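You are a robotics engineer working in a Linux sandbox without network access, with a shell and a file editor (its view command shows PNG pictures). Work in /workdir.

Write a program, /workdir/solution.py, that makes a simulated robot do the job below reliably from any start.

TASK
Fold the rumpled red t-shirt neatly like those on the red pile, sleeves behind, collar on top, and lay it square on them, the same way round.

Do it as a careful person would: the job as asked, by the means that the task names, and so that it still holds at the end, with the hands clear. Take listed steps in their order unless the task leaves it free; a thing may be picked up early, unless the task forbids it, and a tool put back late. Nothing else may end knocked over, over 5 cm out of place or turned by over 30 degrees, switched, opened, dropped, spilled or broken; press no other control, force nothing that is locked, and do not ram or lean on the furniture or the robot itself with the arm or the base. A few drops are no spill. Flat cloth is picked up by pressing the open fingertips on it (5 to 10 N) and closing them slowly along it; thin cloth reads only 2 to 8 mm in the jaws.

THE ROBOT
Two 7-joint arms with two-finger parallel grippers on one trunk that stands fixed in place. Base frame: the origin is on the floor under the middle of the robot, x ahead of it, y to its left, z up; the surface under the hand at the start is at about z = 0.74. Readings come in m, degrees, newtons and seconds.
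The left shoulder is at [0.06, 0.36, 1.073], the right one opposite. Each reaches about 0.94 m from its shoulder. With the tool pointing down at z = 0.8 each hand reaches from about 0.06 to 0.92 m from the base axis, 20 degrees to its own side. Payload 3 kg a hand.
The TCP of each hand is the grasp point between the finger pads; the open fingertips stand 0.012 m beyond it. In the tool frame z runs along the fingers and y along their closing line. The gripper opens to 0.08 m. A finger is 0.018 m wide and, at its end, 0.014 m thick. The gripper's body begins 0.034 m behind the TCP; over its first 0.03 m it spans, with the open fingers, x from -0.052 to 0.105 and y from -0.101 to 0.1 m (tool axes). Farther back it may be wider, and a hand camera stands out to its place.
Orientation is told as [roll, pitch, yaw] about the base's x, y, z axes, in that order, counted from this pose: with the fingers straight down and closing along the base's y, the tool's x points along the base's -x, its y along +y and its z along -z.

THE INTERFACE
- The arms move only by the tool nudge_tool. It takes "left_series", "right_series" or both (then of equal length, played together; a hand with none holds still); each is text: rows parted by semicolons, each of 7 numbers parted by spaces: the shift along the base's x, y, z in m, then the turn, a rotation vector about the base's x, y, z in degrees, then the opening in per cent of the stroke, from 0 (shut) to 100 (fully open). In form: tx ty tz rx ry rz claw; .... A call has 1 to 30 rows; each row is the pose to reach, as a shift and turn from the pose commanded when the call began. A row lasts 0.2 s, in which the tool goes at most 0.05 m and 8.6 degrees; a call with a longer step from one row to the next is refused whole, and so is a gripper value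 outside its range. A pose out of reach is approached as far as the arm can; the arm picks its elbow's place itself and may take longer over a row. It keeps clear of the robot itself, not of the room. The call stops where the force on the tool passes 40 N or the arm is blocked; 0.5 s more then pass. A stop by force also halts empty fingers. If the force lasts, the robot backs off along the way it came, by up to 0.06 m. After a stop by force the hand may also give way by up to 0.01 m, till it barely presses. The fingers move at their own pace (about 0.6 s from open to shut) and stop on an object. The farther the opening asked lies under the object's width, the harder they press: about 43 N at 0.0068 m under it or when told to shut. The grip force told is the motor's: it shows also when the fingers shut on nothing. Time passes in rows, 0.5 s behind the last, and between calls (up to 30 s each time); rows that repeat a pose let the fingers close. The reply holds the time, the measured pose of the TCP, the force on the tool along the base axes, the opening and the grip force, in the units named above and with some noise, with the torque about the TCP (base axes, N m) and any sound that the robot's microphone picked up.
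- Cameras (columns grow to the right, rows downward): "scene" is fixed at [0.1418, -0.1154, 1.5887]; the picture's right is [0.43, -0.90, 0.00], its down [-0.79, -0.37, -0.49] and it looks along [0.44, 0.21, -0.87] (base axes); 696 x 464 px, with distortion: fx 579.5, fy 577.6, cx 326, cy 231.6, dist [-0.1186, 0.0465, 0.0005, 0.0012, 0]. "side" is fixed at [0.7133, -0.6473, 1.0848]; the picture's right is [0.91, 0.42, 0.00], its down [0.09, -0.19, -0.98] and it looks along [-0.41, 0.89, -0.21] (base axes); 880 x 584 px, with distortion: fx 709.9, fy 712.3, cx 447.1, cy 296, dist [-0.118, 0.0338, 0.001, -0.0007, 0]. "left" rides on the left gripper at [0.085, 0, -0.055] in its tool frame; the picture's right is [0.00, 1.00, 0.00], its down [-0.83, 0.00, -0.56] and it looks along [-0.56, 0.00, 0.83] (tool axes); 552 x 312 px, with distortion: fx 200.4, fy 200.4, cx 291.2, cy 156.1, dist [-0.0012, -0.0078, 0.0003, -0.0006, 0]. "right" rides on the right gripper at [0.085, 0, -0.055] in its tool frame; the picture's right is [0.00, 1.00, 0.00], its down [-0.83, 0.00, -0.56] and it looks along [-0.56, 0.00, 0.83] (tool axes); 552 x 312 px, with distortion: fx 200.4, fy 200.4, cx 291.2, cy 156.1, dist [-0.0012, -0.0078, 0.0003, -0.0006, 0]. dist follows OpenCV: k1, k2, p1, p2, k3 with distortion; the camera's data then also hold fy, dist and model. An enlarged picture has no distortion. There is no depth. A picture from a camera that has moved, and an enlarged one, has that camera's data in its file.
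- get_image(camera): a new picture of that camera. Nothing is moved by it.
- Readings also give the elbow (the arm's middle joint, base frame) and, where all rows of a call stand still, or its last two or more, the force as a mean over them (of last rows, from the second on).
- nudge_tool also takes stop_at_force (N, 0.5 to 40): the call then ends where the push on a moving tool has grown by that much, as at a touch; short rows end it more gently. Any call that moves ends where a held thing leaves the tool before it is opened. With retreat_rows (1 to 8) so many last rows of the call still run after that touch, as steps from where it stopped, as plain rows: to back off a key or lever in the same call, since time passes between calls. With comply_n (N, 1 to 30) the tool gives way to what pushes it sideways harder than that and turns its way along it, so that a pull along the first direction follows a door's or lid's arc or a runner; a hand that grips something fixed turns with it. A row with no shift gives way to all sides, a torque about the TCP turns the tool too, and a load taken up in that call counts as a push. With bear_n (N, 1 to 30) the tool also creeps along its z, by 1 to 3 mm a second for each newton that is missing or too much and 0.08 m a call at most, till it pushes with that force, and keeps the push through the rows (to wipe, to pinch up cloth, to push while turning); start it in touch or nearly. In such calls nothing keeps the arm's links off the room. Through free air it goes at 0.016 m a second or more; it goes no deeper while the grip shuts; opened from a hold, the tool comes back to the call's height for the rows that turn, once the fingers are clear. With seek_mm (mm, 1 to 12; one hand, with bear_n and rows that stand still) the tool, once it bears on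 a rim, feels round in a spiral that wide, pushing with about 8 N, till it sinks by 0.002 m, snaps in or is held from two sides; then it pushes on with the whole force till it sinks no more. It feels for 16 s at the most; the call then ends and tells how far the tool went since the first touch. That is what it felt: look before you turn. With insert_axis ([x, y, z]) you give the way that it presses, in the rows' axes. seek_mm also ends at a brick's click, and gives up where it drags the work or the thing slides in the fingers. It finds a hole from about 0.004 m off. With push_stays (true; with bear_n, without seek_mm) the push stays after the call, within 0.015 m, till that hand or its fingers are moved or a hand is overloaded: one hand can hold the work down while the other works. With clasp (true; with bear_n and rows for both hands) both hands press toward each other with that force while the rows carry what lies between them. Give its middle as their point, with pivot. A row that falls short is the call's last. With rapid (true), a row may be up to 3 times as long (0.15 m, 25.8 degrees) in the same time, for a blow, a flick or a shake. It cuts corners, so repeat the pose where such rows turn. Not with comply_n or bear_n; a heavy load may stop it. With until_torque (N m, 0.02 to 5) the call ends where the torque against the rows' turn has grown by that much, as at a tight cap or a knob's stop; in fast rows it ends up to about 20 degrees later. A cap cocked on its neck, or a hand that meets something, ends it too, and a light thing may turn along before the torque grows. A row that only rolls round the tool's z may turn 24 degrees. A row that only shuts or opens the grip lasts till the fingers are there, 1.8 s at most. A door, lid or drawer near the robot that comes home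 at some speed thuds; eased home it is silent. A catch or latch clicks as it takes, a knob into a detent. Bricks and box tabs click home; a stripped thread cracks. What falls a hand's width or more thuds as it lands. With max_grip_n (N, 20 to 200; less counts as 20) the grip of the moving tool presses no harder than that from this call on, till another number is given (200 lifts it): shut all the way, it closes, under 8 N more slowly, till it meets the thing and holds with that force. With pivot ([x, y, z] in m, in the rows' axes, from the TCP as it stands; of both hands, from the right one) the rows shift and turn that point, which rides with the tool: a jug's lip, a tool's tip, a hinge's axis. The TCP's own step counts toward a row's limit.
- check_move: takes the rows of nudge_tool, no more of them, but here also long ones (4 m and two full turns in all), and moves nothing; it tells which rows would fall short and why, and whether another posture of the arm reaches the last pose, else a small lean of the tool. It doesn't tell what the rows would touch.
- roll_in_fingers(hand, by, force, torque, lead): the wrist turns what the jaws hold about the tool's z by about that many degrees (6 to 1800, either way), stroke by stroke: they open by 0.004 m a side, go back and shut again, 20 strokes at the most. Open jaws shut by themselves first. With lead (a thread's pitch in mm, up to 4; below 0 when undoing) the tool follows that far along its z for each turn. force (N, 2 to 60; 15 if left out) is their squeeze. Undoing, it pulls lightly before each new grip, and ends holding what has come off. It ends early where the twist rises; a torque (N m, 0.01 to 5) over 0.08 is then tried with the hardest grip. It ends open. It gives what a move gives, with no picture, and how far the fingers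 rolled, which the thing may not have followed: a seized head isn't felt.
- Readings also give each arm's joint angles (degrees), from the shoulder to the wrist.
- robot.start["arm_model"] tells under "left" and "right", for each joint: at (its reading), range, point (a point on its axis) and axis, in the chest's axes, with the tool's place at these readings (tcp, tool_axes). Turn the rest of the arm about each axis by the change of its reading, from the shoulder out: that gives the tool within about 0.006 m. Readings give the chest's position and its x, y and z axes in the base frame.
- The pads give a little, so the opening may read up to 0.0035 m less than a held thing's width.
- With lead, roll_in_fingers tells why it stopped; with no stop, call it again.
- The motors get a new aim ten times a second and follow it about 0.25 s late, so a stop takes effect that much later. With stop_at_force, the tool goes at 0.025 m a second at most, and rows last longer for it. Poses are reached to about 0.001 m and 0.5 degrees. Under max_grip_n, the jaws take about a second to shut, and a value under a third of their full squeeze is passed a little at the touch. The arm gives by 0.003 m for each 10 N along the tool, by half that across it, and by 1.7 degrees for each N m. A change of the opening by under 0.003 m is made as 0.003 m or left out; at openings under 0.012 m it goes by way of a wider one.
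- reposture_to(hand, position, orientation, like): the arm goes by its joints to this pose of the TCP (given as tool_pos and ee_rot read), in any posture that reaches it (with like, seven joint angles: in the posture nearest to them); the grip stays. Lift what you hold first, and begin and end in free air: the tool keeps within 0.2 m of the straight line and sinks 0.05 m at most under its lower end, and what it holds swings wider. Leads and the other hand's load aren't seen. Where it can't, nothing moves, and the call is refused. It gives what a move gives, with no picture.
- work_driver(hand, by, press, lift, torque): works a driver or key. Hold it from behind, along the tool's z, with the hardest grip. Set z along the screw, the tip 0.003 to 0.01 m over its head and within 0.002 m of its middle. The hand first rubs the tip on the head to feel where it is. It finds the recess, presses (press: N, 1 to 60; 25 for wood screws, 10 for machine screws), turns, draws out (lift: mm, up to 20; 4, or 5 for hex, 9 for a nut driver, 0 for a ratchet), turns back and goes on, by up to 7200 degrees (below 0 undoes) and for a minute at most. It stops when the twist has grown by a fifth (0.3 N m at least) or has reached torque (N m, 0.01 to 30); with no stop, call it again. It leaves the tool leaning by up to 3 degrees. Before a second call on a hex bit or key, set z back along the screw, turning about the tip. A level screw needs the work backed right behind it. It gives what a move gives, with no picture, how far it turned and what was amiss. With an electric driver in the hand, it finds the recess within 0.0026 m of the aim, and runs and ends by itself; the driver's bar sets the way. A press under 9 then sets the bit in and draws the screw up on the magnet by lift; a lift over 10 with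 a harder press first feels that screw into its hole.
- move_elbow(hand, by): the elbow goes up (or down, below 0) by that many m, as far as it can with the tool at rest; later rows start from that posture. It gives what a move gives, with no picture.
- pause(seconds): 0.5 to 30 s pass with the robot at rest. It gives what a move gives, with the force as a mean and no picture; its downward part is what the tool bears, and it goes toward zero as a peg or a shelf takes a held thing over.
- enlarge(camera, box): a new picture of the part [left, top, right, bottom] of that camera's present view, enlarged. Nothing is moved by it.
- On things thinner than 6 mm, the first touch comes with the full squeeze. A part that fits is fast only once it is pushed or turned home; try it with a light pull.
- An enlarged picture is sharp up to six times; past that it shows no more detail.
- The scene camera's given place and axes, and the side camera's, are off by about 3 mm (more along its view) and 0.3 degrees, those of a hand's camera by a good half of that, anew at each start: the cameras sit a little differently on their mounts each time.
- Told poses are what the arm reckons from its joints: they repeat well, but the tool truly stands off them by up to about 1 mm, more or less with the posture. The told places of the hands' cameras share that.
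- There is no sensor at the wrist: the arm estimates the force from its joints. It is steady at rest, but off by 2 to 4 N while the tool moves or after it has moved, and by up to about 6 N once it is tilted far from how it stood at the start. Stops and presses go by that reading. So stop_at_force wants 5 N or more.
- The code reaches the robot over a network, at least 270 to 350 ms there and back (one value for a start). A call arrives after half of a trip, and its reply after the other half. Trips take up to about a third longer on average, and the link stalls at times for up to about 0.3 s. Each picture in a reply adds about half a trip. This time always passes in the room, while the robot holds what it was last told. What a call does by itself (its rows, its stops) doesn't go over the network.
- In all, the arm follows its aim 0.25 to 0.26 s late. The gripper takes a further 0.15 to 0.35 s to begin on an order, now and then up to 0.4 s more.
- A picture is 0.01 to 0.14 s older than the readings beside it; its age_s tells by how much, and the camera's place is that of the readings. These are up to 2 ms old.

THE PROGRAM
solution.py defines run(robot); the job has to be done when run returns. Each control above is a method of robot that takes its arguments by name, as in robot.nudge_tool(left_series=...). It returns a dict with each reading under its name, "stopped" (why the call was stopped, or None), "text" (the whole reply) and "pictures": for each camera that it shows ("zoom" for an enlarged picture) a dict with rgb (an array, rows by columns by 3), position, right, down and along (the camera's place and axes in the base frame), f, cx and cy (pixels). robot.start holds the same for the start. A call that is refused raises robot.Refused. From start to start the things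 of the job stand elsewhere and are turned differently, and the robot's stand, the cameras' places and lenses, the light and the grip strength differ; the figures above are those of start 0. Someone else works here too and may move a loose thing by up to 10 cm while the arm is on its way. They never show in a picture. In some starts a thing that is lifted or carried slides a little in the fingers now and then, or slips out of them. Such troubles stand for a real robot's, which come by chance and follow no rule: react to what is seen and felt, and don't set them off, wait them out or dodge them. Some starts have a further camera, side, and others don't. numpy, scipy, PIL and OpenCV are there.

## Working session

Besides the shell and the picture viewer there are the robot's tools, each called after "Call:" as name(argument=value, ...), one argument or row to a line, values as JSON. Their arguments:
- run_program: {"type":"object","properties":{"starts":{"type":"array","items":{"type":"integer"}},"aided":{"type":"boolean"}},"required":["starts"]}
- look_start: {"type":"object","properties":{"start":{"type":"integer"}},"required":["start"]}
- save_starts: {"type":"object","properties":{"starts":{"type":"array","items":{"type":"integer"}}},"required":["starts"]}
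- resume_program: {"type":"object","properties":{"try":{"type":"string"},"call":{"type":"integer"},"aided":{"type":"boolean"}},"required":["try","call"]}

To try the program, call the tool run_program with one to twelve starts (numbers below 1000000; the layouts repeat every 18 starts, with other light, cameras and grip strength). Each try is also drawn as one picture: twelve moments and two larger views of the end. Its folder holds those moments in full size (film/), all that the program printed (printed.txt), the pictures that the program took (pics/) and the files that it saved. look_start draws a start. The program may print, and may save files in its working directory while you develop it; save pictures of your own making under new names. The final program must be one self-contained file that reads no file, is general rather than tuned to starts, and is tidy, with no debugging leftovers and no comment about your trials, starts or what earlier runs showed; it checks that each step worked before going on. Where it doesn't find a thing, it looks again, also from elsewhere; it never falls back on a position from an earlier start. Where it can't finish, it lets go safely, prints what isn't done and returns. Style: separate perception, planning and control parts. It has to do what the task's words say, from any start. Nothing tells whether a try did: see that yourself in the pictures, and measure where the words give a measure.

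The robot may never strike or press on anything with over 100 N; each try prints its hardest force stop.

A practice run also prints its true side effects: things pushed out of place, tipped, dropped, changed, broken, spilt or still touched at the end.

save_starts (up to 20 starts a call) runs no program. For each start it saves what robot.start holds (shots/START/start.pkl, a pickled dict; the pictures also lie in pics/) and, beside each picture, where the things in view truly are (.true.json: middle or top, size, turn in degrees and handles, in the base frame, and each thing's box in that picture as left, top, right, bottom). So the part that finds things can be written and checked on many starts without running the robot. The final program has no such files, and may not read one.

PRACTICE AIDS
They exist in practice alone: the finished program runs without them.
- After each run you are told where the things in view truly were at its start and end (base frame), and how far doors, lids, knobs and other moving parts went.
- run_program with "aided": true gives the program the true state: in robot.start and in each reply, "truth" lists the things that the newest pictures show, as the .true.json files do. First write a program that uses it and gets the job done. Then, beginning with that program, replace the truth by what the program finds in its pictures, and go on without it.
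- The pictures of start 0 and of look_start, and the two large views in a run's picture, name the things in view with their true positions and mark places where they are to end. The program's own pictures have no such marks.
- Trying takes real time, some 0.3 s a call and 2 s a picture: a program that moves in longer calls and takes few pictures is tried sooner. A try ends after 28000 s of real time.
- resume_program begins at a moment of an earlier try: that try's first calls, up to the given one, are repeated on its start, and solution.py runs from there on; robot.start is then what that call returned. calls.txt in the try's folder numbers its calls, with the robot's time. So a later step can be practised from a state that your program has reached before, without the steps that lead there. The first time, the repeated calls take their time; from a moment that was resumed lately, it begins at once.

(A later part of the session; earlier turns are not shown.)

```bash
cd /workdir; cat src/d_ctl.py src/e_job.py
```

```text
# ---------------------------------------------------------------------------------------------------------------------
# Control
# ---------------------------------------------------------------------------------------------------------------------

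class Trouble(Exception):
    """A step didn't work; the job lets go, looks and goes on from what it sees."""


class Arms:
    """Moves the hands through absolute poses and takes pictures."""
    ROW_WAY, ROW_TURN, CALL_ROWS = 0.047, 8.3, 30

    def __init__(self, robot):
        self.robot, self.readings = robot, robot.start
        self.yaw = {hand: -60 * SIDE[hand] for hand in HANDS}
        self.opening = {hand: min(100, self.gap(hand) / 0.0008) * (self.gap(hand) > 0.009) for hand in HANDS}

    def gap(self, hand):
        return self.readings[hand + "_finger_gap"]

    def holds(self, hand, thickness=0.0007):
        return self.opening[hand] == 0 and self.gap(hand) > thickness

    def pose(self, hand):
        turned = Rotation.from_euler("xyz", self.readings[hand + "_ee_rot"], degrees=True)
        fingers = turned.apply([0, 0, -1])
        lean = np.degrees(np.arccos(np.clip(-fingers[2], -1, 1))) * unit(heading(fingers))
        now = pose(self.readings[hand + "_tool_pos"], self.readings[hand + "_tool_pos"][2], 0, self.opening[hand], lean)
        yaw = heading((rotation(now).inv() * turned).apply([1, 0, 0]))
        now[YAW] = self.yaw[hand] + wrap(yaw - self.yaw[hand])
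        return now

    @staticmethod
    def series(start, rows):
        back = rotation(start).inv()
        return ";".join("%.4f %.4f %.4f %.2f %.2f %.2f %.1f" % (
            *(row - start)[PLACE], *(rotation(row) * back).as_rotvec(degrees=True), row[OPENING]) for row in rows)

    def play(self, rows, **options):
        """Runs rows of poses; raises Trouble where they are stopped or fall short."""
        for first in range(0, len(next(iter(rows.values()))), self.CALL_ROWS):
            part = {hand: poses[first:first + self.CALL_ROWS] for hand, poses in rows.items()}
            texts = {hand + "_series": self.series(rows[hand][first - 1] if first else self.pose(hand), poses)
                     for hand, poses in part.items()}
            try:
                self.readings = self.robot.nudge_tool(**texts, **options)
            except self.robot.Refused as refusal:
                raise Trouble(f"a move was refused: {refusal}") from refusal
            for hand, poses in part.items():
                self.yaw[hand], self.opening[hand] = poses[-1][YAW], poses[-1][OPENING]
            if self.readings["stopped"]:
                raise Trouble(f"a move was stopped: {self.readings['stopped']}")
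            if "out of reach" in self.readings["text"]:
                raise Trouble("a move fell short")

    def move(self, paths, way=ROW_WAY, settle=0, **options):
        """Takes the hands together through equally many poses, by straight lines."""
        rows = {hand: [self.pose(hand)] for hand in paths}
        for targets in zip(*paths.values()):
            steps = [target - rows[hand][-1] for hand, target in zip(paths, targets)]
            count = int(max(max(np.linalg.norm(step[PLACE]) / way,
                                (abs(step[YAW]) + np.linalg.norm(step[LEAN])) / self.ROW_TURN) for step in steps)) + 1
            for hand, target in zip(paths, targets):
                rows[hand].extend(np.linspace(rows[hand][-1], target, count + 1)[1:])
        self.play({hand: poses[1:] + poses[-1:] * settle for hand, poses in rows.items()}, **options)

    def reposture(self, hand, target):
        """Takes an arm by its joints to a pose, with its elbow up."""
        try:
            self.readings = self.robot.reposture_to(
                hand=hand, position=target[PLACE].tolist(), like=[float(q) for q in posture(hand, target)],
                orientation=rotation(target).as_euler("xyz", degrees=True).tolist())
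        except self.robot.Refused as refusal:
            raise Trouble(f"the {hand} arm finds no way: {refusal}") from refusal
        self.yaw[hand] = target[YAW]
        if self.readings["stopped"]:
            raise Trouble(f"a move was stopped: {self.readings['stopped']}")

    def go(self, hand, target):
        """Takes a hand through free air to a pose."""
        if self.pose(hand)[HEIGHT] < PILE_Z + 0.05:
            self.move({hand: [lifted(hand, self.pose(hand), 0.09)]})
        if np.abs(self.pose(hand) - target)[:OPENING] @ [1, 1, 1, 0.001, 0.001, 0.001] > 0.008:
            self.reposture(hand, target)

    def keep_elbow_in(self):
        """Brings the left elbow back above its arm where it has drifted outward."""
        if self.readings["left_elbow"][1] > ELBOW_ROOM:
            self.reposture("left", self.pose("left"))

    def open(self, hands, opening):
        rows = {hand: [changed(self.pose(hand), opening=opening)] for hand in hands if self.opening[hand] != opening}
        if rows:
            self.play(rows)

    def pinch(self, poses, middle):
        """Presses the open fingertips on the cloth and closes them. A hand that gets too little tries again, nearer
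        to the garment's middle."""
        trying = poses
        for attempt in range(3):
            if attempt:
                self.move({hand: [changed(self.pose(hand), opening=PINCH_OPENING), changed(target, rise=0.02)]
                           for hand, target in trying.items()}, way=0.01)
            self.move({hand: [target] for hand, target in trying.items()}, way=0.035)
            closing = {hand: [self.pose(hand)] * 2 + [changed(self.pose(hand), opening=0)] for hand in trying}
            self.play(closing, bear_n=7)
            trying = {hand: changed(target, 0.006 * unit(heading(middle - target[:2])))
                      for hand, target in trying.items() if not self.holds(hand, 0.0014)}
            if not trying:
                break
        self.check_hold(poses)

    def check_hold(self, hands):
        for hand in hands:
            if not self.holds(hand):
                raise Trouble(f"the {hand} hand holds no cloth")

    def carry(self, paths, ends, **options):
        """Moves with cloth in the hands. Where only one of two loses it, the other still takes it to its end pose."""
        try:
            self.move(paths, **options)
            self.check_hold(paths)
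        except Trouble:
            if len(paths) == 2 and self.holds("left") != self.holds("right"):
                self.move({hand: [ends[hand]] for hand in paths}, way=0.03)
            raise

    def release(self, hands, onward, stroke):
        """Opens the hands, each about its inner finger, strokes the freed edge flat along a heading, and lifts off."""
        paths = {}
        for hand in hands:
            opened = changed(self.pose(hand), 0.0004 * RELEASE_OPENING * unit(onward), opening=RELEASE_OPENING)
            paths[hand] = [in_reach(hand, changed(opened, way * unit(onward), rise))
                           for way, rise in ((0, 0), (0, 0), (stroke, 0), (stroke, 0.035))]
            paths[hand].append(lifted(hand, paths[hand][-1], 0.055))
        self.move(paths, way=0.02)

    def let_go(self):
        """Opens the hands where they are and takes them up. An arm that was stopped first gets its elbow clear."""
        for hand in HANDS if self.readings["stopped"] else ():
            with suppress(self.robot.Refused):
                self.readings = self.robot.move_elbow(hand=hand, by=0.15)
        for hand in HANDS:
            with suppress(Trouble):
                self.open([hand], RELEASE_OPENING)
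                if self.pose(hand)[HEIGHT] < PILE_Z + 0.1:
                    raised = in_reach(hand, changed(self.pose(hand), rise=0.035))
                    self.move({hand: [raised, lifted(hand, raised, 0.055)]})

    def picture(self, camera):
        return self.robot.get_image(camera=camera)["pictures"][camera]

    def close_up(self, camera, picture, points):
        """An enlarged picture of the part of a camera's view that holds the points."""
        pixels, size = project(picture, points), np.array(picture["rgb"].shape[1::-1])
        low, high = np.clip(pixels.min(axis=0), 0, size - 20), np.clip(pixels.max(axis=0), 20, size)
        return self.robot.enlarge(camera=camera, box=[int(k) for k in (*low, *high)])["pictures"]["zoom"]


# ---------------------------------------------------------------------------------------------------------------------
# The job
# ---------------------------------------------------------------------------------------------------------------------

class Job:
    """Looks, takes the shirt one step further from the state it is seen in, and looks again."""
    ROUNDS = 48
    LOOKOUTS = np.array([(0.55, -0.03), (0.7, 0.1), (0.45, -0.15), (0.45, 0.1)])

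    def __init__(self, robot):
        self.arms = Arms(robot)
        self.shirt_at = self.pile_at = self.site = self.pile = None
        self.as_seen = None     # the table in the fixed camera at the last look
        self.carried = None     # the packet, once it is on its way to the pile
        self.spoilt = False     # whether the packet was taken off the pile to be folded anew
        self.spent = []         # pairs of places by which the shirt was just hung, or couldn't be
        self.hangs = self.hangs_in_a_row = self.alarms = self.tugs = self.take_offs = 0
        self.undone = "the shirt and the pile aren't found"

    # Looking

    def pictures_from(self, point, height):
        """Takes a hand above a point, the nearer one if it can. Gives it, and the pictures of its camera and the
        other hand's."""
        for hand in HANDS if point[1] > 0.13 else HANDS[::-1]:
            with suppress(Trouble):
                self.arms.go(OTHER[hand], parking(OTHER[hand]))
                self.arms.go(hand, viewpoint(hand, point, height))
                self.arms.open([hand], 100)
                self.as_seen = table_view([self.arms.picture("scene")])
                return hand, [self.arms.picture(hand), self.arms.picture(OTHER[hand])]
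            if self.arms.readings["stopped"]:
                break
        raise Trouble("neither hand gets to a place to look from")

    def detail(self, hand, picture, garment, z, without=None):
        """The garment again, from an enlarged picture."""
        low, high = garment.outline.min(axis=0) - 0.03, garment.outline.max(axis=0) + 0.03
        box = np.array([(x, y, z) for x in (low[0], high[0]) for y in (low[1], high[1])])
        garments = TopView([self.arms.close_up(hand, picture, box), picture], z, low, high).garments(without)
        if not garments:
            raise Trouble("the cloth doesn't show in the enlarged picture")
        return garments[0]

    def survey(self):
        """Finds the pile by its print, the shirt, and the clear part of the table."""
        for lookout in self.LOOKOUTS:
            _, pictures = self.pictures_from(lookout, 0.53)
            garments = table_view(pictures).garments()
            if len(garments) >= 2:
                pile = max(garments, key=Garment.print_area)
                shirt = next(garment for garment in garments if garment is not pile)
                self.shirt_at, self.pile_at = shirt.centre, pile.centre
                self.arms.go("right", parking("right"))
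                self.site = find_site(table_view([self.arms.picture("right"), *pictures]), shirt, pile)
                return self.measure_pile()
        raise Trouble("the shirt and the pile aren't both in view")

    def look(self):
        """The shirt from close by. It is looked for where it should be, then from elsewhere."""
        for lookout in self.LOOKOUTS:
            aimed = self.shirt_at
            hand, pictures = self.pictures_from(aimed, 0.53)
            view = table_view(pictures)
            pile, *others = sorted(view.garments(), key=lambda g: distance(g.centre, self.pile_at)) or [None]
            if others:
                self.pile_at, self.site = pile.centre, self.site._replace(left=pile.outline[:, 1].min())
            touched = None if others else self.pile
            shirt = max(others or view.garments(touched), key=lambda g: g.area, default=None)
            self.shirt_at = shirt.centre if shirt else lookout
            if shirt and distance(shirt.centre, aimed) < 0.09:
                return self.detail(hand, pictures[0], shirt, CLOTH_Z, touched)
        raise Trouble("the shirt isn't in view")

    def look_at_pile(self, z):
        """The pile's top from close by, and whether another garment lies apart from it."""
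        for _ in range(3):
            aimed = self.pile_at
            hand, pictures = self.pictures_from(aimed - (0, 0.05), 0.45)
            garments = TopView(pictures[:1], z, aimed - 0.35, aimed + 0.35, 0.002).garments()
            pile = min(garments, key=lambda g: distance(g.centre, aimed), default=None)
            self.pile_at = pile.centre if pile else aimed + (0.05, 0)
            if pile and distance(pile.centre, aimed) < 0.06:
                return self.detail(hand, pictures[0], pile, z), len(table_view(pictures[:1]).garments()) > 1
        raise Trouble("the pile isn't in view")

    def measure_pile(self):
        pile = measure_packet(self.look_at_pile(PILE_Z - 0.005)[0])
        if not pile:
            raise Trouble("the pile's edges aren't made out")
        self.pile = pile

    # Steps

    def take(self, pinches, middle):
        """Pinches the cloth, unless something has been moved since the last look."""
        for hand in HANDS:
            if hand not in pinches:
                self.arms.go(hand, parking(hand))
        for hand in sorted(pinches, reverse=True):
            self.arms.go(hand, lifted(hand, pinches[hand], 0.09))
        self.arms.open(pinches, PINCH_OPENING)
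        if self.alarms < 3 and self.as_seen.differs(table_view([self.arms.picture("scene")])):
            self.alarms, self.spent = self.alarms + 1, []
            raise Trouble("something on the table has been moved")
        self.alarms = 0
        self.arms.pinch(pinches, middle)

    def hang_and_lay(self, shirt, move):
        arms, paths = self.arms, move.paths
        ends = {hand: path[-1] for hand, path in paths.items()}
        self.take(move.pinches, shirt.centre)
        self.shirt_at = np.mean([path[k][:2] for path in paths.values() for k in (0, -1)], axis=0)
        slack = (paths["right"][0] - paths["left"][0])[:2] * 0.055
        rise = {hand: np.linspace(changed(arms.pose(hand), rise=0.11), changed(paths[hand][0], SIDE[hand] * slack), 7)
                for hand in HANDS}
        close_by = distance(paths["left"][0][:2], ROBOT_SHOULDER["left"][:2]) < 0.45
        for stage in ([0, 3], [4], [5], [6]) if close_by else ([0, 6],):
            arms.carry({hand: rise[hand][stage] for hand in HANDS}, ends)
            arms.keep_elbow_in()
        arms.carry({hand: paths[hand][:1] for hand in HANDS}, ends, way=0.008, settle=3)
        arms.carry({hand: paths[hand][1:] for hand in HANDS}, ends, way=0.03)
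        arms.release(HANDS, move.onward, 0.025)
        self.spent, self.spoilt = [ends], False

    def carry_out(self, move, middle, way, stroke):
        """Takes the cloth along the paths and lets it go. A hand that is done first makes way for the other; one that
        is left alone by a slip lays the cloth back where it took it."""
        paths = move.paths
        ends = {hand: changed(pinch, -0.01 * unit(move.onward), 0.008, 0) for hand, pinch in move.pinches.items()}
        self.take(move.pinches, middle)
        while paths:
            count = min(map(len, paths.values()))
            self.arms.carry({hand: path[:count] for hand, path in paths.items()}, ends, way=way)
            done = [hand for hand in paths if len(paths[hand]) == count]
            self.arms.release(done, move.onward, stroke)
            paths = {hand: path[count:] for hand, path in paths.items() if hand not in done}
            if paths:
                self.arms.go(done[0], parking(done[0]))

    def spread(self, shirt, top, face_down):
        """Hangs the shirt up and lays it out. It is hung by its shoulders where that leaves it face down, but not
        again and again, and not again where its collar is tucked under. Else it is hung by a side."""
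        self.undone = "the shirt doesn't lie flat and isn't folded"
        if top and (abs(wrap(top.frame.angle)) > 90) == face_down:
            tucked = shirt.gaps(top.frame, NECK_EDGE).mean() > 0.007 or over_edge(top, self.site)
            if self.hangs_in_a_row < (1 if tucked else 3):
                self.hangs, self.hangs_in_a_row = self.hangs + 1, self.hangs_in_a_row + 1
                return self.hang_and_lay(shirt, plan_shoulder_hang(top, self.site))
        self.hangs_in_a_row = 0
        for corners in chain(side_corners(shirt, top.frame, face_down) if top else (), cuff_and_hem_corners(shirt)):
            move = plan_side_hang(*corners, self.site)
            if within_reach(move.pinches) and not any(alike(move.pinches, places) for places in self.spent):
                self.spent.append(move.pinches)
                return self.hang_and_lay(shirt, move)
        self.spent = []
        raise Trouble("the shirt shows no corners to lift it by")

    def fold(self, shirt, body):
        self.undone, self.spent, self.hangs_in_a_row = "the shirt is only partly folded", [], 0
        if len(body.folded) < 2:
            self.carry_out(plan_side_fold(shirt, body, self.pile.width, self.site), shirt.centre, 0.03, 0.005)
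        else:
            self.carry_out(plan_half_fold(shirt, body.frame, self.site), shirt.centre, 0.03, 0.005)
            self.shirt_at = body.frame.world((-0.75 * LENGTH, 0))

    def transfer(self, shirt, packet):
        self.undone = "the folded shirt isn't on the pile"
        self.measure_pile()
        self.carried = packet
        self.carry_out(plan_transfer(packet, self.pile, self.site), shirt.centre, 0.02, 0)

    def take_off(self, packet, pile):
        self.undone, self.spoilt = "the shirt has to be folded anew", True
        self.take_offs, self.tugs, self.hangs = self.take_offs + 1, 0, 0
        move = plan_take_off(packet, pile, self.site)
        self.carry_out(move, packet.corners().mean(axis=0), 0.02, 0)
        self.shirt_at = move.paths["left"][-1][:2] - 0.11 * unit(move.onward)

    def square_up(self, heap):
        """Checks how the packet lies on the pile and draws it straighter. Where that isn't enough, it is taken off
        again. Tells whether no more is to be done."""
        packet = find_on_pile(heap, self.pile, self.carried)
        pile = pile_under(heap, self.pile, packet)
        misfit = max(packet.misfit(pile), overhang(heap, pile) - 0.003)
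        self.undone = f"the shirt lies {misfit:.3f} m off the pile's edges" if misfit > 0.025 else None
        if misfit > 0.12:
            move = plan_transfer(packet, pile, self.site)
        else:
            move = plan_tug(packet, pile) if misfit > 0.018 else None
        if move and self.tugs < 4:
            self.tugs += 1
            self.carry_out(move, packet.corners().mean(axis=0), 0.012, 0)
        elif self.undone and self.take_offs < 2:
            self.take_off(packet, pile)
        else:
            return True
        return False

    def advance(self):
        """Takes the next step. Tells whether no more is to be done."""
        if not self.pile:
            self.survey()
        if self.carried:
            heap, apart = self.look_at_pile(PILE_Z + 0.012)
            if not apart:
                return self.square_up(heap)
        shirt = self.look()
        packet = measure_packet(shirt) if shirt.area < 0.045 and not self.spoilt else None
        if packet and packet.resembles(self.pile):
            self.transfer(shirt, packet)
            return False
        self.carried = None
        face_down = shirt.print_area() < 0.0002
        body = find_open_body(shirt) or find_folded_body(shirt, self.pile.width / 2 + 0.003, FOLDING_ANGLES[1])
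        top = top_of(shirt, body.frame) if body and not body.folded else find_top(shirt)
        placed = body and face_down and abs(wrap(body.frame.angle - FOLDING_ANGLES[1])) < 20
        if placed and (body.smooth or body.straight and (self.hangs >= 3 or over_edge(top, self.site))):
            self.fold(shirt, body)
        else:
            self.spread(shirt, top, face_down)
        return False

    def run(self):
        for _ in range(self.ROUNDS):
            try:
                if self.advance():
                    break
            except Trouble as trouble:
                print(f"Letting go to look again: {trouble}.")
                self.arms.let_go()
            except (ValueError, IndexError, self.arms.robot.Refused) as error:
                print(f"Looking again, as the picture was of no use: {error}.")
                self.arms.let_go()
        for hand in HANDS:
            with suppress(Trouble):
                self.arms.go(hand, parking(hand))
        print(f"Not done: {self.undone}." if self.undone else "The shirt lies folded on the pile.")


def run(robot):
    Job(robot).run()
```

```bash
cd /workdir; cat src/b_see.py
```

```text
# ---------------------------------------------------------------------------------------------------------------------
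# Perception
# ---------------------------------------------------------------------------------------------------------------------

# The flat shirt in its own frame: the origin lies between the two ends of the neck, the first axis points from the hem
# to the collar. Edges run anticlockwise.
LENGTH = 0.383
HALF_WIDTH = 0.143
HANGER = np.array([-0.058, 0.151])      # where a shoulder is held so that its sleeve stays spread
NECK_EDGE = [(-0.038, -0.124), (-0.013, -0.060), (0, -0.049), (-0.008, -0.028), (-0.011, 0),
             (-0.008, 0.028), (0, 0.049), (-0.013, 0.060), (-0.038, 0.124)]
TOP_EDGE = [(-0.112, -0.222), *NECK_EDGE, (-0.112, 0.222)]

# The logarithms of red, green and blue over green, in white light.
CLOTH_HUE, TABLE_HUE = np.array([0.78, 0, -0.17]), np.array([-0.09, 0, -0.24])

Edge = namedtuple("Edge", "point outward")
Corner = namedtuple("Corner", "point along inward")
Top = namedtuple("Top", "frame edges")
Body = namedtuple("Body", "frame folded straight smooth")
Site = namedtuple("Site", "near far right left")


class Packet(namedtuple("Packet", "frame length width outline ink")):
    """A folded shirt. Its frame points from the middle of the fold to the collar. Its outline and the points of its
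    print are given in that frame."""

    def landmarks(self):
        """Its length and width, how far its print ends from the collar end, and how far that lies off the middle."""
        low, high = np.percentile(self.ink, (2, 98), axis=0)
        return np.array([self.length, self.width, self.length - high[0], (low[1] + high[1]) / 2])

    def resembles(self, pile):
        filled = cv2.contourArea(self.outline.astype(np.float32)) / (self.length * self.width)
        errors = np.r_[self.landmarks() - pile.landmarks(), np.ptp(self.outline[:, 1]) - pile.width]
        return filled > 0.85 and np.all(np.abs(errors) < 0.028)

    def corners(self, margin=0):
        """The left and right corners of the fold, then the right and left ones of the collar end."""
        low, high, out = -margin, self.length + margin, self.width / 2 + margin
        return self.frame.world([(low, out), (low, -out), (high, -out), (high, out)])

    def laid_on(self, pile):
        """The packet in its place on a pile. A short one lies flush at the fold, as its collar may still unroll."""
        spare = min(pile.length - self.length, 0)
        return self._replace(frame=Frame(pile.frame.world((spare / 2, 0)), pile.frame.angle))

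    def misfit(self, pile):
        """How far its edges lie from where they belong on a pile, at worst."""
        return np.abs((self.corners() - self.laid_on(pile).corners()) @ pile.frame.axes.T).max()


def project(picture, points):
    """Pixels at which a picture shows the given points."""
    offset = points - np.asarray(picture["position"])
    depth = np.maximum(offset @ np.asarray(picture["along"]), 1e-3)
    x, y = offset @ np.asarray(picture["right"]) / depth, offset @ np.asarray(picture["down"]) / depth
    if picture.get("dist") is not None:
        k1, k2, p1, p2, k3 = picture["dist"]
        r2 = np.minimum(x * x + y * y, 3.0)
        gain = 1 + r2 * (k1 + r2 * (k2 + r2 * k3))
        x, y = x * gain + 2 * p1 * x * y + p2 * (r2 + 2 * x * x), y * gain + p1 * (r2 + 2 * y * y) + 2 * p2 * x * y
    return np.stack([picture["cx"] + picture["f"] * x, picture["cy"] + picture.get("fy", picture["f"]) * y], axis=-1)


class TopView:
    """A level plane seen from straight above, with masks of red cloth and bare table. Rows run along x, columns
    along y. Where a picture shows neither cloth nor table, the next one fills in."""

    def __init__(self, pictures, z, low, high, cell=0.001):
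        self.low, self.cell = np.asarray(low, float), cell
        x, y = np.meshgrid(*(np.arange(a, b, cell) for a, b in zip(low, high)), indexing="ij")
        plane = np.stack([x, y, np.full_like(x, z)], axis=-1)
        self.rgb = np.zeros(x.shape + (3,), np.float32)
        self.red, self.table = np.zeros(x.shape, bool), np.zeros(x.shape, bool)
        for picture in pictures:
            pixels = project(picture, plane).astype(np.float32)
            rgb = cv2.remap(np.asarray(picture["rgb"], np.float32), pixels, None, cv2.INTER_LINEAR)
            fresh = ~self.red & ~self.table & (rgb.sum(axis=2) > 0)
            rgb = self.balanced(rgb)
            red, table = self.classify(rgb)
            self.rgb[fresh] = rgb[fresh]
            self.red |= red & fresh
            self.table |= table & fresh

    @staticmethod
    def classify(rgb):
        r, g, b = np.moveaxis(cv2.GaussianBlur(rgb, (0, 0), 1.0), -1, 0)
        red = (r > 1.45 * g) & (g - b < 0.36 * (r - b)) & (r > 20)
        table = (g > r) & (g > 1.12 * b) & (g > 20)
        return red, table

    def balanced(self, rgb):
        """Colours without the camera's cast. It is judged by the table, for which the cloth gives a first guess."""
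        hue = np.log(cv2.GaussianBlur(rgb, (0, 0), 1.0) + 1)
        hue -= hue[..., 1:2].copy()
        cloth = ndimage.binary_opening(self.classify(rgb)[0], iterations=2)
        guesses = [np.zeros(3)] + ([np.median(hue[cloth], axis=0) - CLOTH_HUE] if cloth.sum() > 100 else [])
        table = max((np.all(np.abs(hue - np.clip(guess, -0.12, 0.12) - TABLE_HUE) < (0.15, 1, 0.06), axis=-1)
                     for guess in guesses), key=np.sum)
        cast = np.median(hue[table], axis=0) - TABLE_HUE if table.sum() > 100 else guesses[-1]
        return rgb * np.exp(-cast).astype(np.float32)

    def world(self, cells):
        return self.low + np.asarray(cells, float) * self.cell

    def read(self, layer, points):
        cells = np.moveaxis((np.asarray(points) - self.low) / self.cell, -1, 0)
        return ndimage.map_coordinates(np.asarray(layer, np.float32), cells, order=1)

    def differs(self, other):
        """Whether cloth lies where another view of the same plane shows table, or the other way round."""
        swapped = ndimage.binary_opening(self.red & other.table | self.table & other.red, iterations=2)
        return swapped.sum() * self.cell ** 2 > 0.001

    def covered(self, polygon):
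        cells = np.round((polygon - self.low) / self.cell).astype(np.int32)
        return cv2.fillPoly(np.zeros(self.red.shape, np.uint8), [cells[:, ::-1].copy()], 1) > 0

    def garments(self, without=None):
        """The large patches of red cloth, largest first, leaving out a packet if one is given."""
        pale = ~self.table & (self.rgb[..., 1] > 1.3 * np.median(self.rgb[self.red, 1] if self.red.any() else 0))
        cloth = self.red | pale & ndimage.binary_closing(self.red, iterations=round(0.006 / self.cell))
        if without:
            cloth &= ~self.covered(without.corners(0.01))
        labels, _ = ndimage.label(ndimage.binary_fill_holes(ndimage.binary_opening(cloth, iterations=2)))
        areas = np.bincount(labels.ravel()) * self.cell ** 2
        return [Garment(self, labels == k) for k in np.argsort(-areas) if k > 0 and areas[k] > 0.012]


def table_view(pictures):
    return TopView(pictures, CLOTH_Z, (0.15, -0.7), (1.1, 0.7), 0.0025)


class Garment:
    """One patch of red cloth in a top view. Its outline runs anticlockwise."""
    STEP = 0.002

    def __init__(self, view, mask):
        self.view, self.mask = view, mask
        self.area = mask.sum() * view.cell ** 2
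        self.centre = view.world(np.argwhere(mask).mean(axis=0))
        contours, _ = cv2.findContours(mask.astype(np.uint8), cv2.RETR_EXTERNAL, cv2.CHAIN_APPROX_NONE)
        ring = view.world(max(contours, key=len)[:, 0, ::-1])
        if cv2.contourArea(ring.astype(np.float32), oriented=True) < 0:
            ring = ring[::-1]
        ring = ndimage.gaussian_filter1d(ring, 1.5, axis=0, mode="wrap")
        self.outline = sample(np.vstack([ring, ring[:1]]), self.STEP)[:-1]
        tangents = self.shifted(0.006) - self.shifted(-0.006)
        self.normals = tangents[:, ::-1] * (1, -1) / np.maximum(np.linalg.norm(tangents, axis=1), 1e-6)[:, None]
        ahead, behind = self.shifted(0.016) - self.outline, self.outline - self.shifted(-0.016)
        self.turn = wrap(heading(ahead.T) - heading(behind.T))
        self.tree = cKDTree(self.outline)

    def shifted(self, way):
        return np.roll(self.outline, -round(way / self.STEP), axis=0)

    def stretch(self, index, start, end):
        """Indices of the outline from one way to another, counted from an index."""
        first, last = sorted((round(start / self.STEP), round(end / self.STEP)))
        return (index + np.arange(first, last + 1)) % len(self.outline)

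    def edge_near(self, point):
        index = self.tree.query(point)[1]
        return Edge(self.outline[index], heading(self.normals[self.stretch(index, -0.008, 0.008)].mean(axis=0)))

    def print_mask(self):
        """Where the pale print shows."""
        r, g, _ = np.moveaxis(cv2.GaussianBlur(self.view.rgb, (0, 0), 1.0), -1, 0)
        inner = ndimage.binary_erosion(self.mask, iterations=round(0.006 / self.view.cell))
        return inner & (g > 0.62 * r) & (g > 1.45 * np.median(g[inner])) & ~self.view.table

    def print_points(self):
        return self.view.world(np.argwhere(self.print_mask()))

    def print_area(self):
        return self.print_mask().sum() * self.view.cell ** 2

    def corners(self, least_turn=45):
        """Indices of the outline's sharp, convex corners."""
        peaks = self.turn == ndimage.maximum_filter1d(self.turn, 15, mode="wrap")
        return np.flatnonzero(peaks & (self.turn > least_turn))

    def corner(self, index, sense):
        """A corner with the edge that leaves it anticlockwise (sense 1) or clockwise (sense -1)."""
        along = heading(self.shifted(0.035 * sense)[index] - self.shifted(0.006 * sense)[index])
        return Corner(self.outline[index], along, along + 90 * sense)

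    def stitching(self):
        """For each point of the outline, how clearly a dark line of stitches runs beside it."""
        depths = np.arange(0.004, 0.0225, 0.001)
        shade = self.view.read(self.view.rgb[..., 0], self.outline[:, None] - self.normals[:, None] * depths[:, None])
        shade = ndimage.gaussian_filter(np.log(shade + 5), (2.0, 0.7), mode=("wrap", "nearest"))
        return (np.minimum(shade[:, :-8], shade[:, 8:]) - shade[:, 4:-4]).max(axis=1)

    def fit(self, edges, frames, keep=6):
        """Lay model edges on the outline, from several first guesses. Gives the best frame and its mean error."""
        parts = [sample(edge) for edge in edges]
        points = np.vstack(parts)
        normals = np.vstack([np.gradient(part, axis=0)[:, ::-1] * (1, -1) for part in parts])
        normals /= np.linalg.norm(normals, axis=1)[:, None]

        def match(frame):
            placed = frame.world(points)
            gaps, index = self.tree.query(placed)
            facing = np.sum(self.normals[index] * (normals @ frame.axes), axis=1) > 0.4
            return placed, index, np.where(facing, gaps, np.maximum(gaps, 0.012))

        def error(frame):
            return float(np.minimum(match(frame)[2], 0.015).mean())

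        def refine(frame):
            for scale in np.repeat([0.02, 0.01, 0.005], 4):
                placed, index, gaps = match(frame)
                normal, arm = self.normals[index], placed - frame.origin
                slopes = np.column_stack([normal, arm[:, 0] * normal[:, 1] - arm[:, 1] * normal[:, 0]])
                weighted = slopes.T / (1 + (gaps / scale) ** 2) ** 2
                offsets = np.sum((self.outline[index] - placed) * normal, axis=1)
                step = np.linalg.solve(weighted @ slopes + np.diag([0.1, 0.1, 0.001]), weighted @ offsets)
                frame = Frame(frame.origin + step[:2], wrap(frame.angle + np.degrees(step[2])))
            return frame

        best = min((refine(frame) for frame in sorted(frames, key=error)[:keep]), key=error)
        return best, error(best)

    def gaps(self, frame, edge):
        """How far the points of a model edge lie from the outline."""
        return self.tree.query(frame.world(sample(edge)))[0]

    def chords(self, way):
        """Frames on chords of the outline that span twice a way along it, pointing outward."""
        ends = zip(self.shifted(way)[::3], self.shifted(-way)[::3])
        return [Frame((a + b) / 2, heading(a - b) - 90) for a, b in ends]


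def body_edges(out):
    """The model's edges for a shirt whose sides lie so far out from its middle."""
    edges = {side: [(-0.19, side * out[side]), (-0.37, side * out[side])][::side] for side in (1, -1)}
    edges["neck"] = [point for point in NECK_EDGE if -out[-1] < point[1] < out[1]]
    edges["hem"] = [(-LENGTH, out[1] - 0.015), (-LENGTH, 0.015 - out[-1])]
    return edges


def sleeve_reach(shirt, frame, side):
    along, across = frame.local(shirt.outline).T
    return (side * across[along > -0.2]).max(initial=0)


def find_open_body(shirt):
    """A shirt that lies spread out, or None. It is straight where its edges are all in their places, and smooth where
    its sleeves and hem corners are out as well."""
    if shirt.area < 0.095:
        return None
    edges = body_edges({1: HALF_WIDTH, -1: HALF_WIDTH})
    from_hem = [Frame(hem.world((-LENGTH, 0)), hem.angle + 180) for hem in shirt.chords(HALF_WIDTH - 0.015)]
    frame, error = shirt.fit(edges.values(), shirt.chords(0.052) + from_hem)
    sleeve = min(sleeve_reach(shirt, frame, side) for side in (1, -1))
    if error > 0.007 or sleeve < 0.165:
        return None
    straight = sleeve > 0.18 and max(shirt.gaps(frame, edge).mean() for edge in edges.values()) < 0.009
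    corner = max(shirt.gaps(frame, [(-LENGTH + 0.07, side * HALF_WIDTH), (-LENGTH, side * HALF_WIDTH)]).max()
                 for side in (1, -1))
    return Body(frame, (), straight, straight and sleeve > 0.205 and corner < 0.015)


def find_folded_body(shirt, half_width, angle):
    """A shirt that lies at its full length along about an angle, with one or both sides folded in, or None."""
    guesses = [frame for frame in shirt.chords(0.052) if abs(wrap(frame.angle - angle)) < 45]
    options = []
    for folded in [(1,), (-1,)] if shirt.area > 0.079 else [(1, -1)]:
        edges = body_edges({side: half_width if side in folded else HALF_WIDTH for side in (1, -1)})
        options.append((*shirt.fit(edges.values(), guesses), folded, edges))
    frame, error, folded, edges = min(options, key=lambda option: option[1])
    if len(folded) == 1:
        frame, _ = shirt.fit([edge for name, edge in edges.items() if name not in folded], [frame])
    strays = max((side * frame.local(shirt.outline)[:, 1]).max() for side in folded) - half_width
    neck = shirt.gaps(frame, edges["neck"]).mean()
    return Body(frame, folded, True, True) if error < 0.0065 and strays < 0.03 and neck < 0.011 else None


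def find_top(shirt):
    """The edge from one sleeve's tip over the collar to the other's, where it lies open, or None."""
    model = sample(TOP_EDGE) @ (1, 1j)
    options = []
    for first, last in permutations(shirt.corners(35), 2):
        way = (last - first) % len(shirt.outline) * shirt.STEP
        if 0.42 < way < 0.58:
            edge = shirt.outline[shirt.stretch(first, 0, way)]
            top = edge[np.linspace(0, len(edge) - 1, len(model)).astype(int)] @ (1, 1j)
            turn = np.exp(1j * np.angle(np.vdot(model - model.mean(), top - top.mean())))
            origin = top.mean() - model.mean() * turn
            frame = Frame(np.array([origin.real, origin.imag]), np.angle(turn, deg=True))
            options.append((np.abs(top - origin - model * turn).mean(), frame, edge))
    error, frame, edge = min(options, key=lambda option: option[0], default=(1, None, None))
    if error > 0.0165 or shirt.area < 0.079:
        return None
    inset = round(distance(HANGER, TOP_EDGE[-1]) / shirt.STEP)
    return Top(frame, {-1: shirt.edge_near(edge[inset]), 1: shirt.edge_near(edge[-1 - inset])})


def top_of(shirt, frame):
    """The top edge of a shirt whose frame is known."""
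    return Top(frame, {side: shirt.edge_near(frame.world(HANGER * (1, side))) for side in (1, -1)})


def side_corners(shirt, frame, face_down):
    """The sleeve's tip and the hem corner on each side of a shirt whose frame is known. A side whose sleeve is out
    comes first, then the side by which the shirt comes to lie face down."""
    corners, preferred = shirt.corners(35), -1 if (wrap(frame.angle) > 0) == face_down else 1
    for side in sorted((preferred, -preferred), key=lambda side: sleeve_reach(shirt, frame, side) < 0.19):
        places = frame.world(np.array([TOP_EDGE[-1], (-LENGTH, HALF_WIDTH)]) * (1, side))
        yield [shirt.corner(min(corners, key=lambda k: distance(shirt.outline[k], place)), side) for place in places]


def cuff_and_hem_corners(shirt):
    """Pairs of a cuff's corner and the hem's, likeliest first, each with the way in which its stitched edge leaves it.

    Both are stitched stretches of the outline between two corners: a cuff is short and straight, the hem long. Where
    they are hidden, other corners stand in, so that hanging brings them out."""
    corners, stitched, count = shirt.corners(), np.clip(shirt.stitching() / 0.05, 0, 1), len(shirt.outline)
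    if len(corners) < 3:
        corners = shirt.corners(15)
    cuffs, hems = [], []
    for first, last in zip(corners, np.roll(corners, -1)):
        way = (last - first) % count * shirt.STEP
        if way < 0.05:
            continue
        chord = distance(shirt.outline[first], shirt.outline[last])
        evidence = stitched[shirt.stretch(first, 0.01, way - 0.01)].mean()
        square = sum(min(shirt.turn[index], 80) for index in (first, last)) / 160
        ends = [(first, 1), (last, -1)]
        hems.append((way > 0.12, evidence * min(way, 0.25), ends))
        cuffs.append((way <= 0.12, 0.3 * evidence + square + 4 * chord / way - 15 * abs(chord - 0.088), ends))
    for *_, cuff_ends in sorted(cuffs, reverse=True):
        middle = np.mean([shirt.outline[index] for index, _ in cuff_ends], axis=0)
        cuff = max(cuff_ends, key=lambda end: distance(shirt.outline[end[0]], shirt.shifted(-0.04 * end[1])[end[0]]))
        for *_, hem_ends in sorted(hems, reverse=True):
            hem = min(hem_ends, key=lambda end: distance(shirt.outline[end[0]], middle))
            if distance(shirt.outline[cuff[0]], shirt.outline[hem[0]]) > 0.15:
                yield shirt.corner(*cuff), shirt.corner(*hem)


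def measure_packet(garment):
    """A folded shirt that lies print up, or None."""
    ink = garment.print_points()
    if len(ink) * garment.view.cell ** 2 < 0.0004:
        return None
    centre, _, angle = cv2.minAreaRect(garment.outline.astype(np.float32))
    angle = min(angle + np.arange(0, 360, 90), key=lambda a: unit(a) @ (ink.mean(axis=0) - centre))
    frame = Frame(np.array(centre), angle)
    for _ in range(3):
        local, facing = frame.local(garment.outline), wrap(heading(garment.normals.T) - frame.angle)
        left, right, fold = (np.abs(wrap(facing - side)) < 25 for side in (90, -90, 180))
        if min(left.sum(), right.sum(), fold.sum()) < 10:
            return None
        twist = np.median(np.r_[facing[left] - 90, facing[right] + 90, wrap(facing[fold] - 180)])
        high, low, back = np.median(local[left, 1]), np.median(local[right, 1]), np.median(local[fold, 0])
        frame = Frame(frame.world((back, (high + low) / 2)), wrap(frame.angle + twist))
    outline = frame.local(garment.outline)
    return Packet(frame, outline[:, 0].max(), high - low, outline, frame.local(ink))


def find_on_pile(heap, pile, packet):
    """A packet, measured before on the table, where it now lies on the pile or across its edge. Its round print tells
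    its place roughly. Its fold is the straight line near the print along which the cloth falls into shadow."""
    view, ink = heap.view, packet.ink
    hub = (ink.min(axis=0) + ink.max(axis=0)) / 2
    pale = ndimage.gaussian_filter(heap.print_mask().astype(np.float32), 1.5)
    stamp = np.zeros((401, 401), np.float32)
    stamp[tuple((np.round((ink - hub) @ pile.frame.axes / view.cell).astype(int) + 200).T)] = 1
    match = cv2.filter2D(pale, -1, stamp, borderType=cv2.BORDER_CONSTANT)
    centre = view.world(np.unravel_index(match.argmax(), match.shape))
    shade = ndimage.gaussian_filter(np.log(view.rgb[..., 0] + 5), 0.8)
    shifts = np.arange(-0.012, 0.032, 0.001)
    lines = np.stack(np.meshgrid(shifts, np.linspace(-0.45, 0.45, 80) * packet.width, indexing="ij"), axis=-1)
    options = []
    for turn in range(-60, 61):
        angle = pile.frame.angle + turn
        frame = Frame(Frame(centre, angle).world(-hub), angle)
        inner, outer = (view.read(shade, frame.world(lines + (way, 0))) for way in (0.002, -0.002))
        clearness = np.minimum(inner - outer, 0.1).mean(axis=1) - 0.5 * np.abs(shifts - 0.005) - 0.0003 * abs(turn)
        options.append((clearness.max(), shifts[clearness.argmax()], frame))
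    _, shift, frame = max(options, key=lambda option: option[0])
    return Packet(Frame(frame.world((shift, 0)), frame.angle), packet.length - shift, packet.width,
                  packet.outline - (shift, 0), ink - (shift, 0))


def pile_under(heap, pile, packet):
    """The pile as it lies under a packet. Where its top shirt was pushed along, it lies halfway between the two."""
    along, across = pile.frame.local(heap.outline).T
    edge = np.median(along[(np.abs(across) < 0.06) & (along < pile.length / 2)])
    pushed = edge < min(0, pile.frame.local(packet.frame.origin)[0] - 0.012)
    return pile._replace(frame=Frame(pile.frame.world((edge / 2, 0)), pile.frame.angle)) if pushed else pile


def overhang(heap, pile):
    """How far cloth reaches beyond a pile's edges."""
    half = np.array([pile.length, pile.width]) / 2
    return (np.abs(pile.frame.local(heap.outline) - (half[0], 0)) - half).max()


def find_site(view, shirt, pile):
    """The clear part of the table round the shirt."""
    clear = view.table | ndimage.binary_dilation(shirt.mask, iterations=round(0.012 / view.cell))
    x, y = (view.low[k] + view.cell * np.arange(clear.shape[k]) for k in (0, 1))
    rows = clear[:, np.abs(y - shirt.centre[1]) < 0.25].mean(axis=1) > 0.6
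    near, far = x[rows][[0, -1]]
    band = ndimage.binary_closing(clear, iterations=2)[(x > near + 0.03) & (x < near + 0.45)]
    blocked = y[band.mean(axis=0) < 0.9]
    right = max(blocked[blocked < min(shirt.centre[1], 0) - 0.1], default=-0.4)
    return Site(near, far, right, pile.outline[:, 1].min())
```

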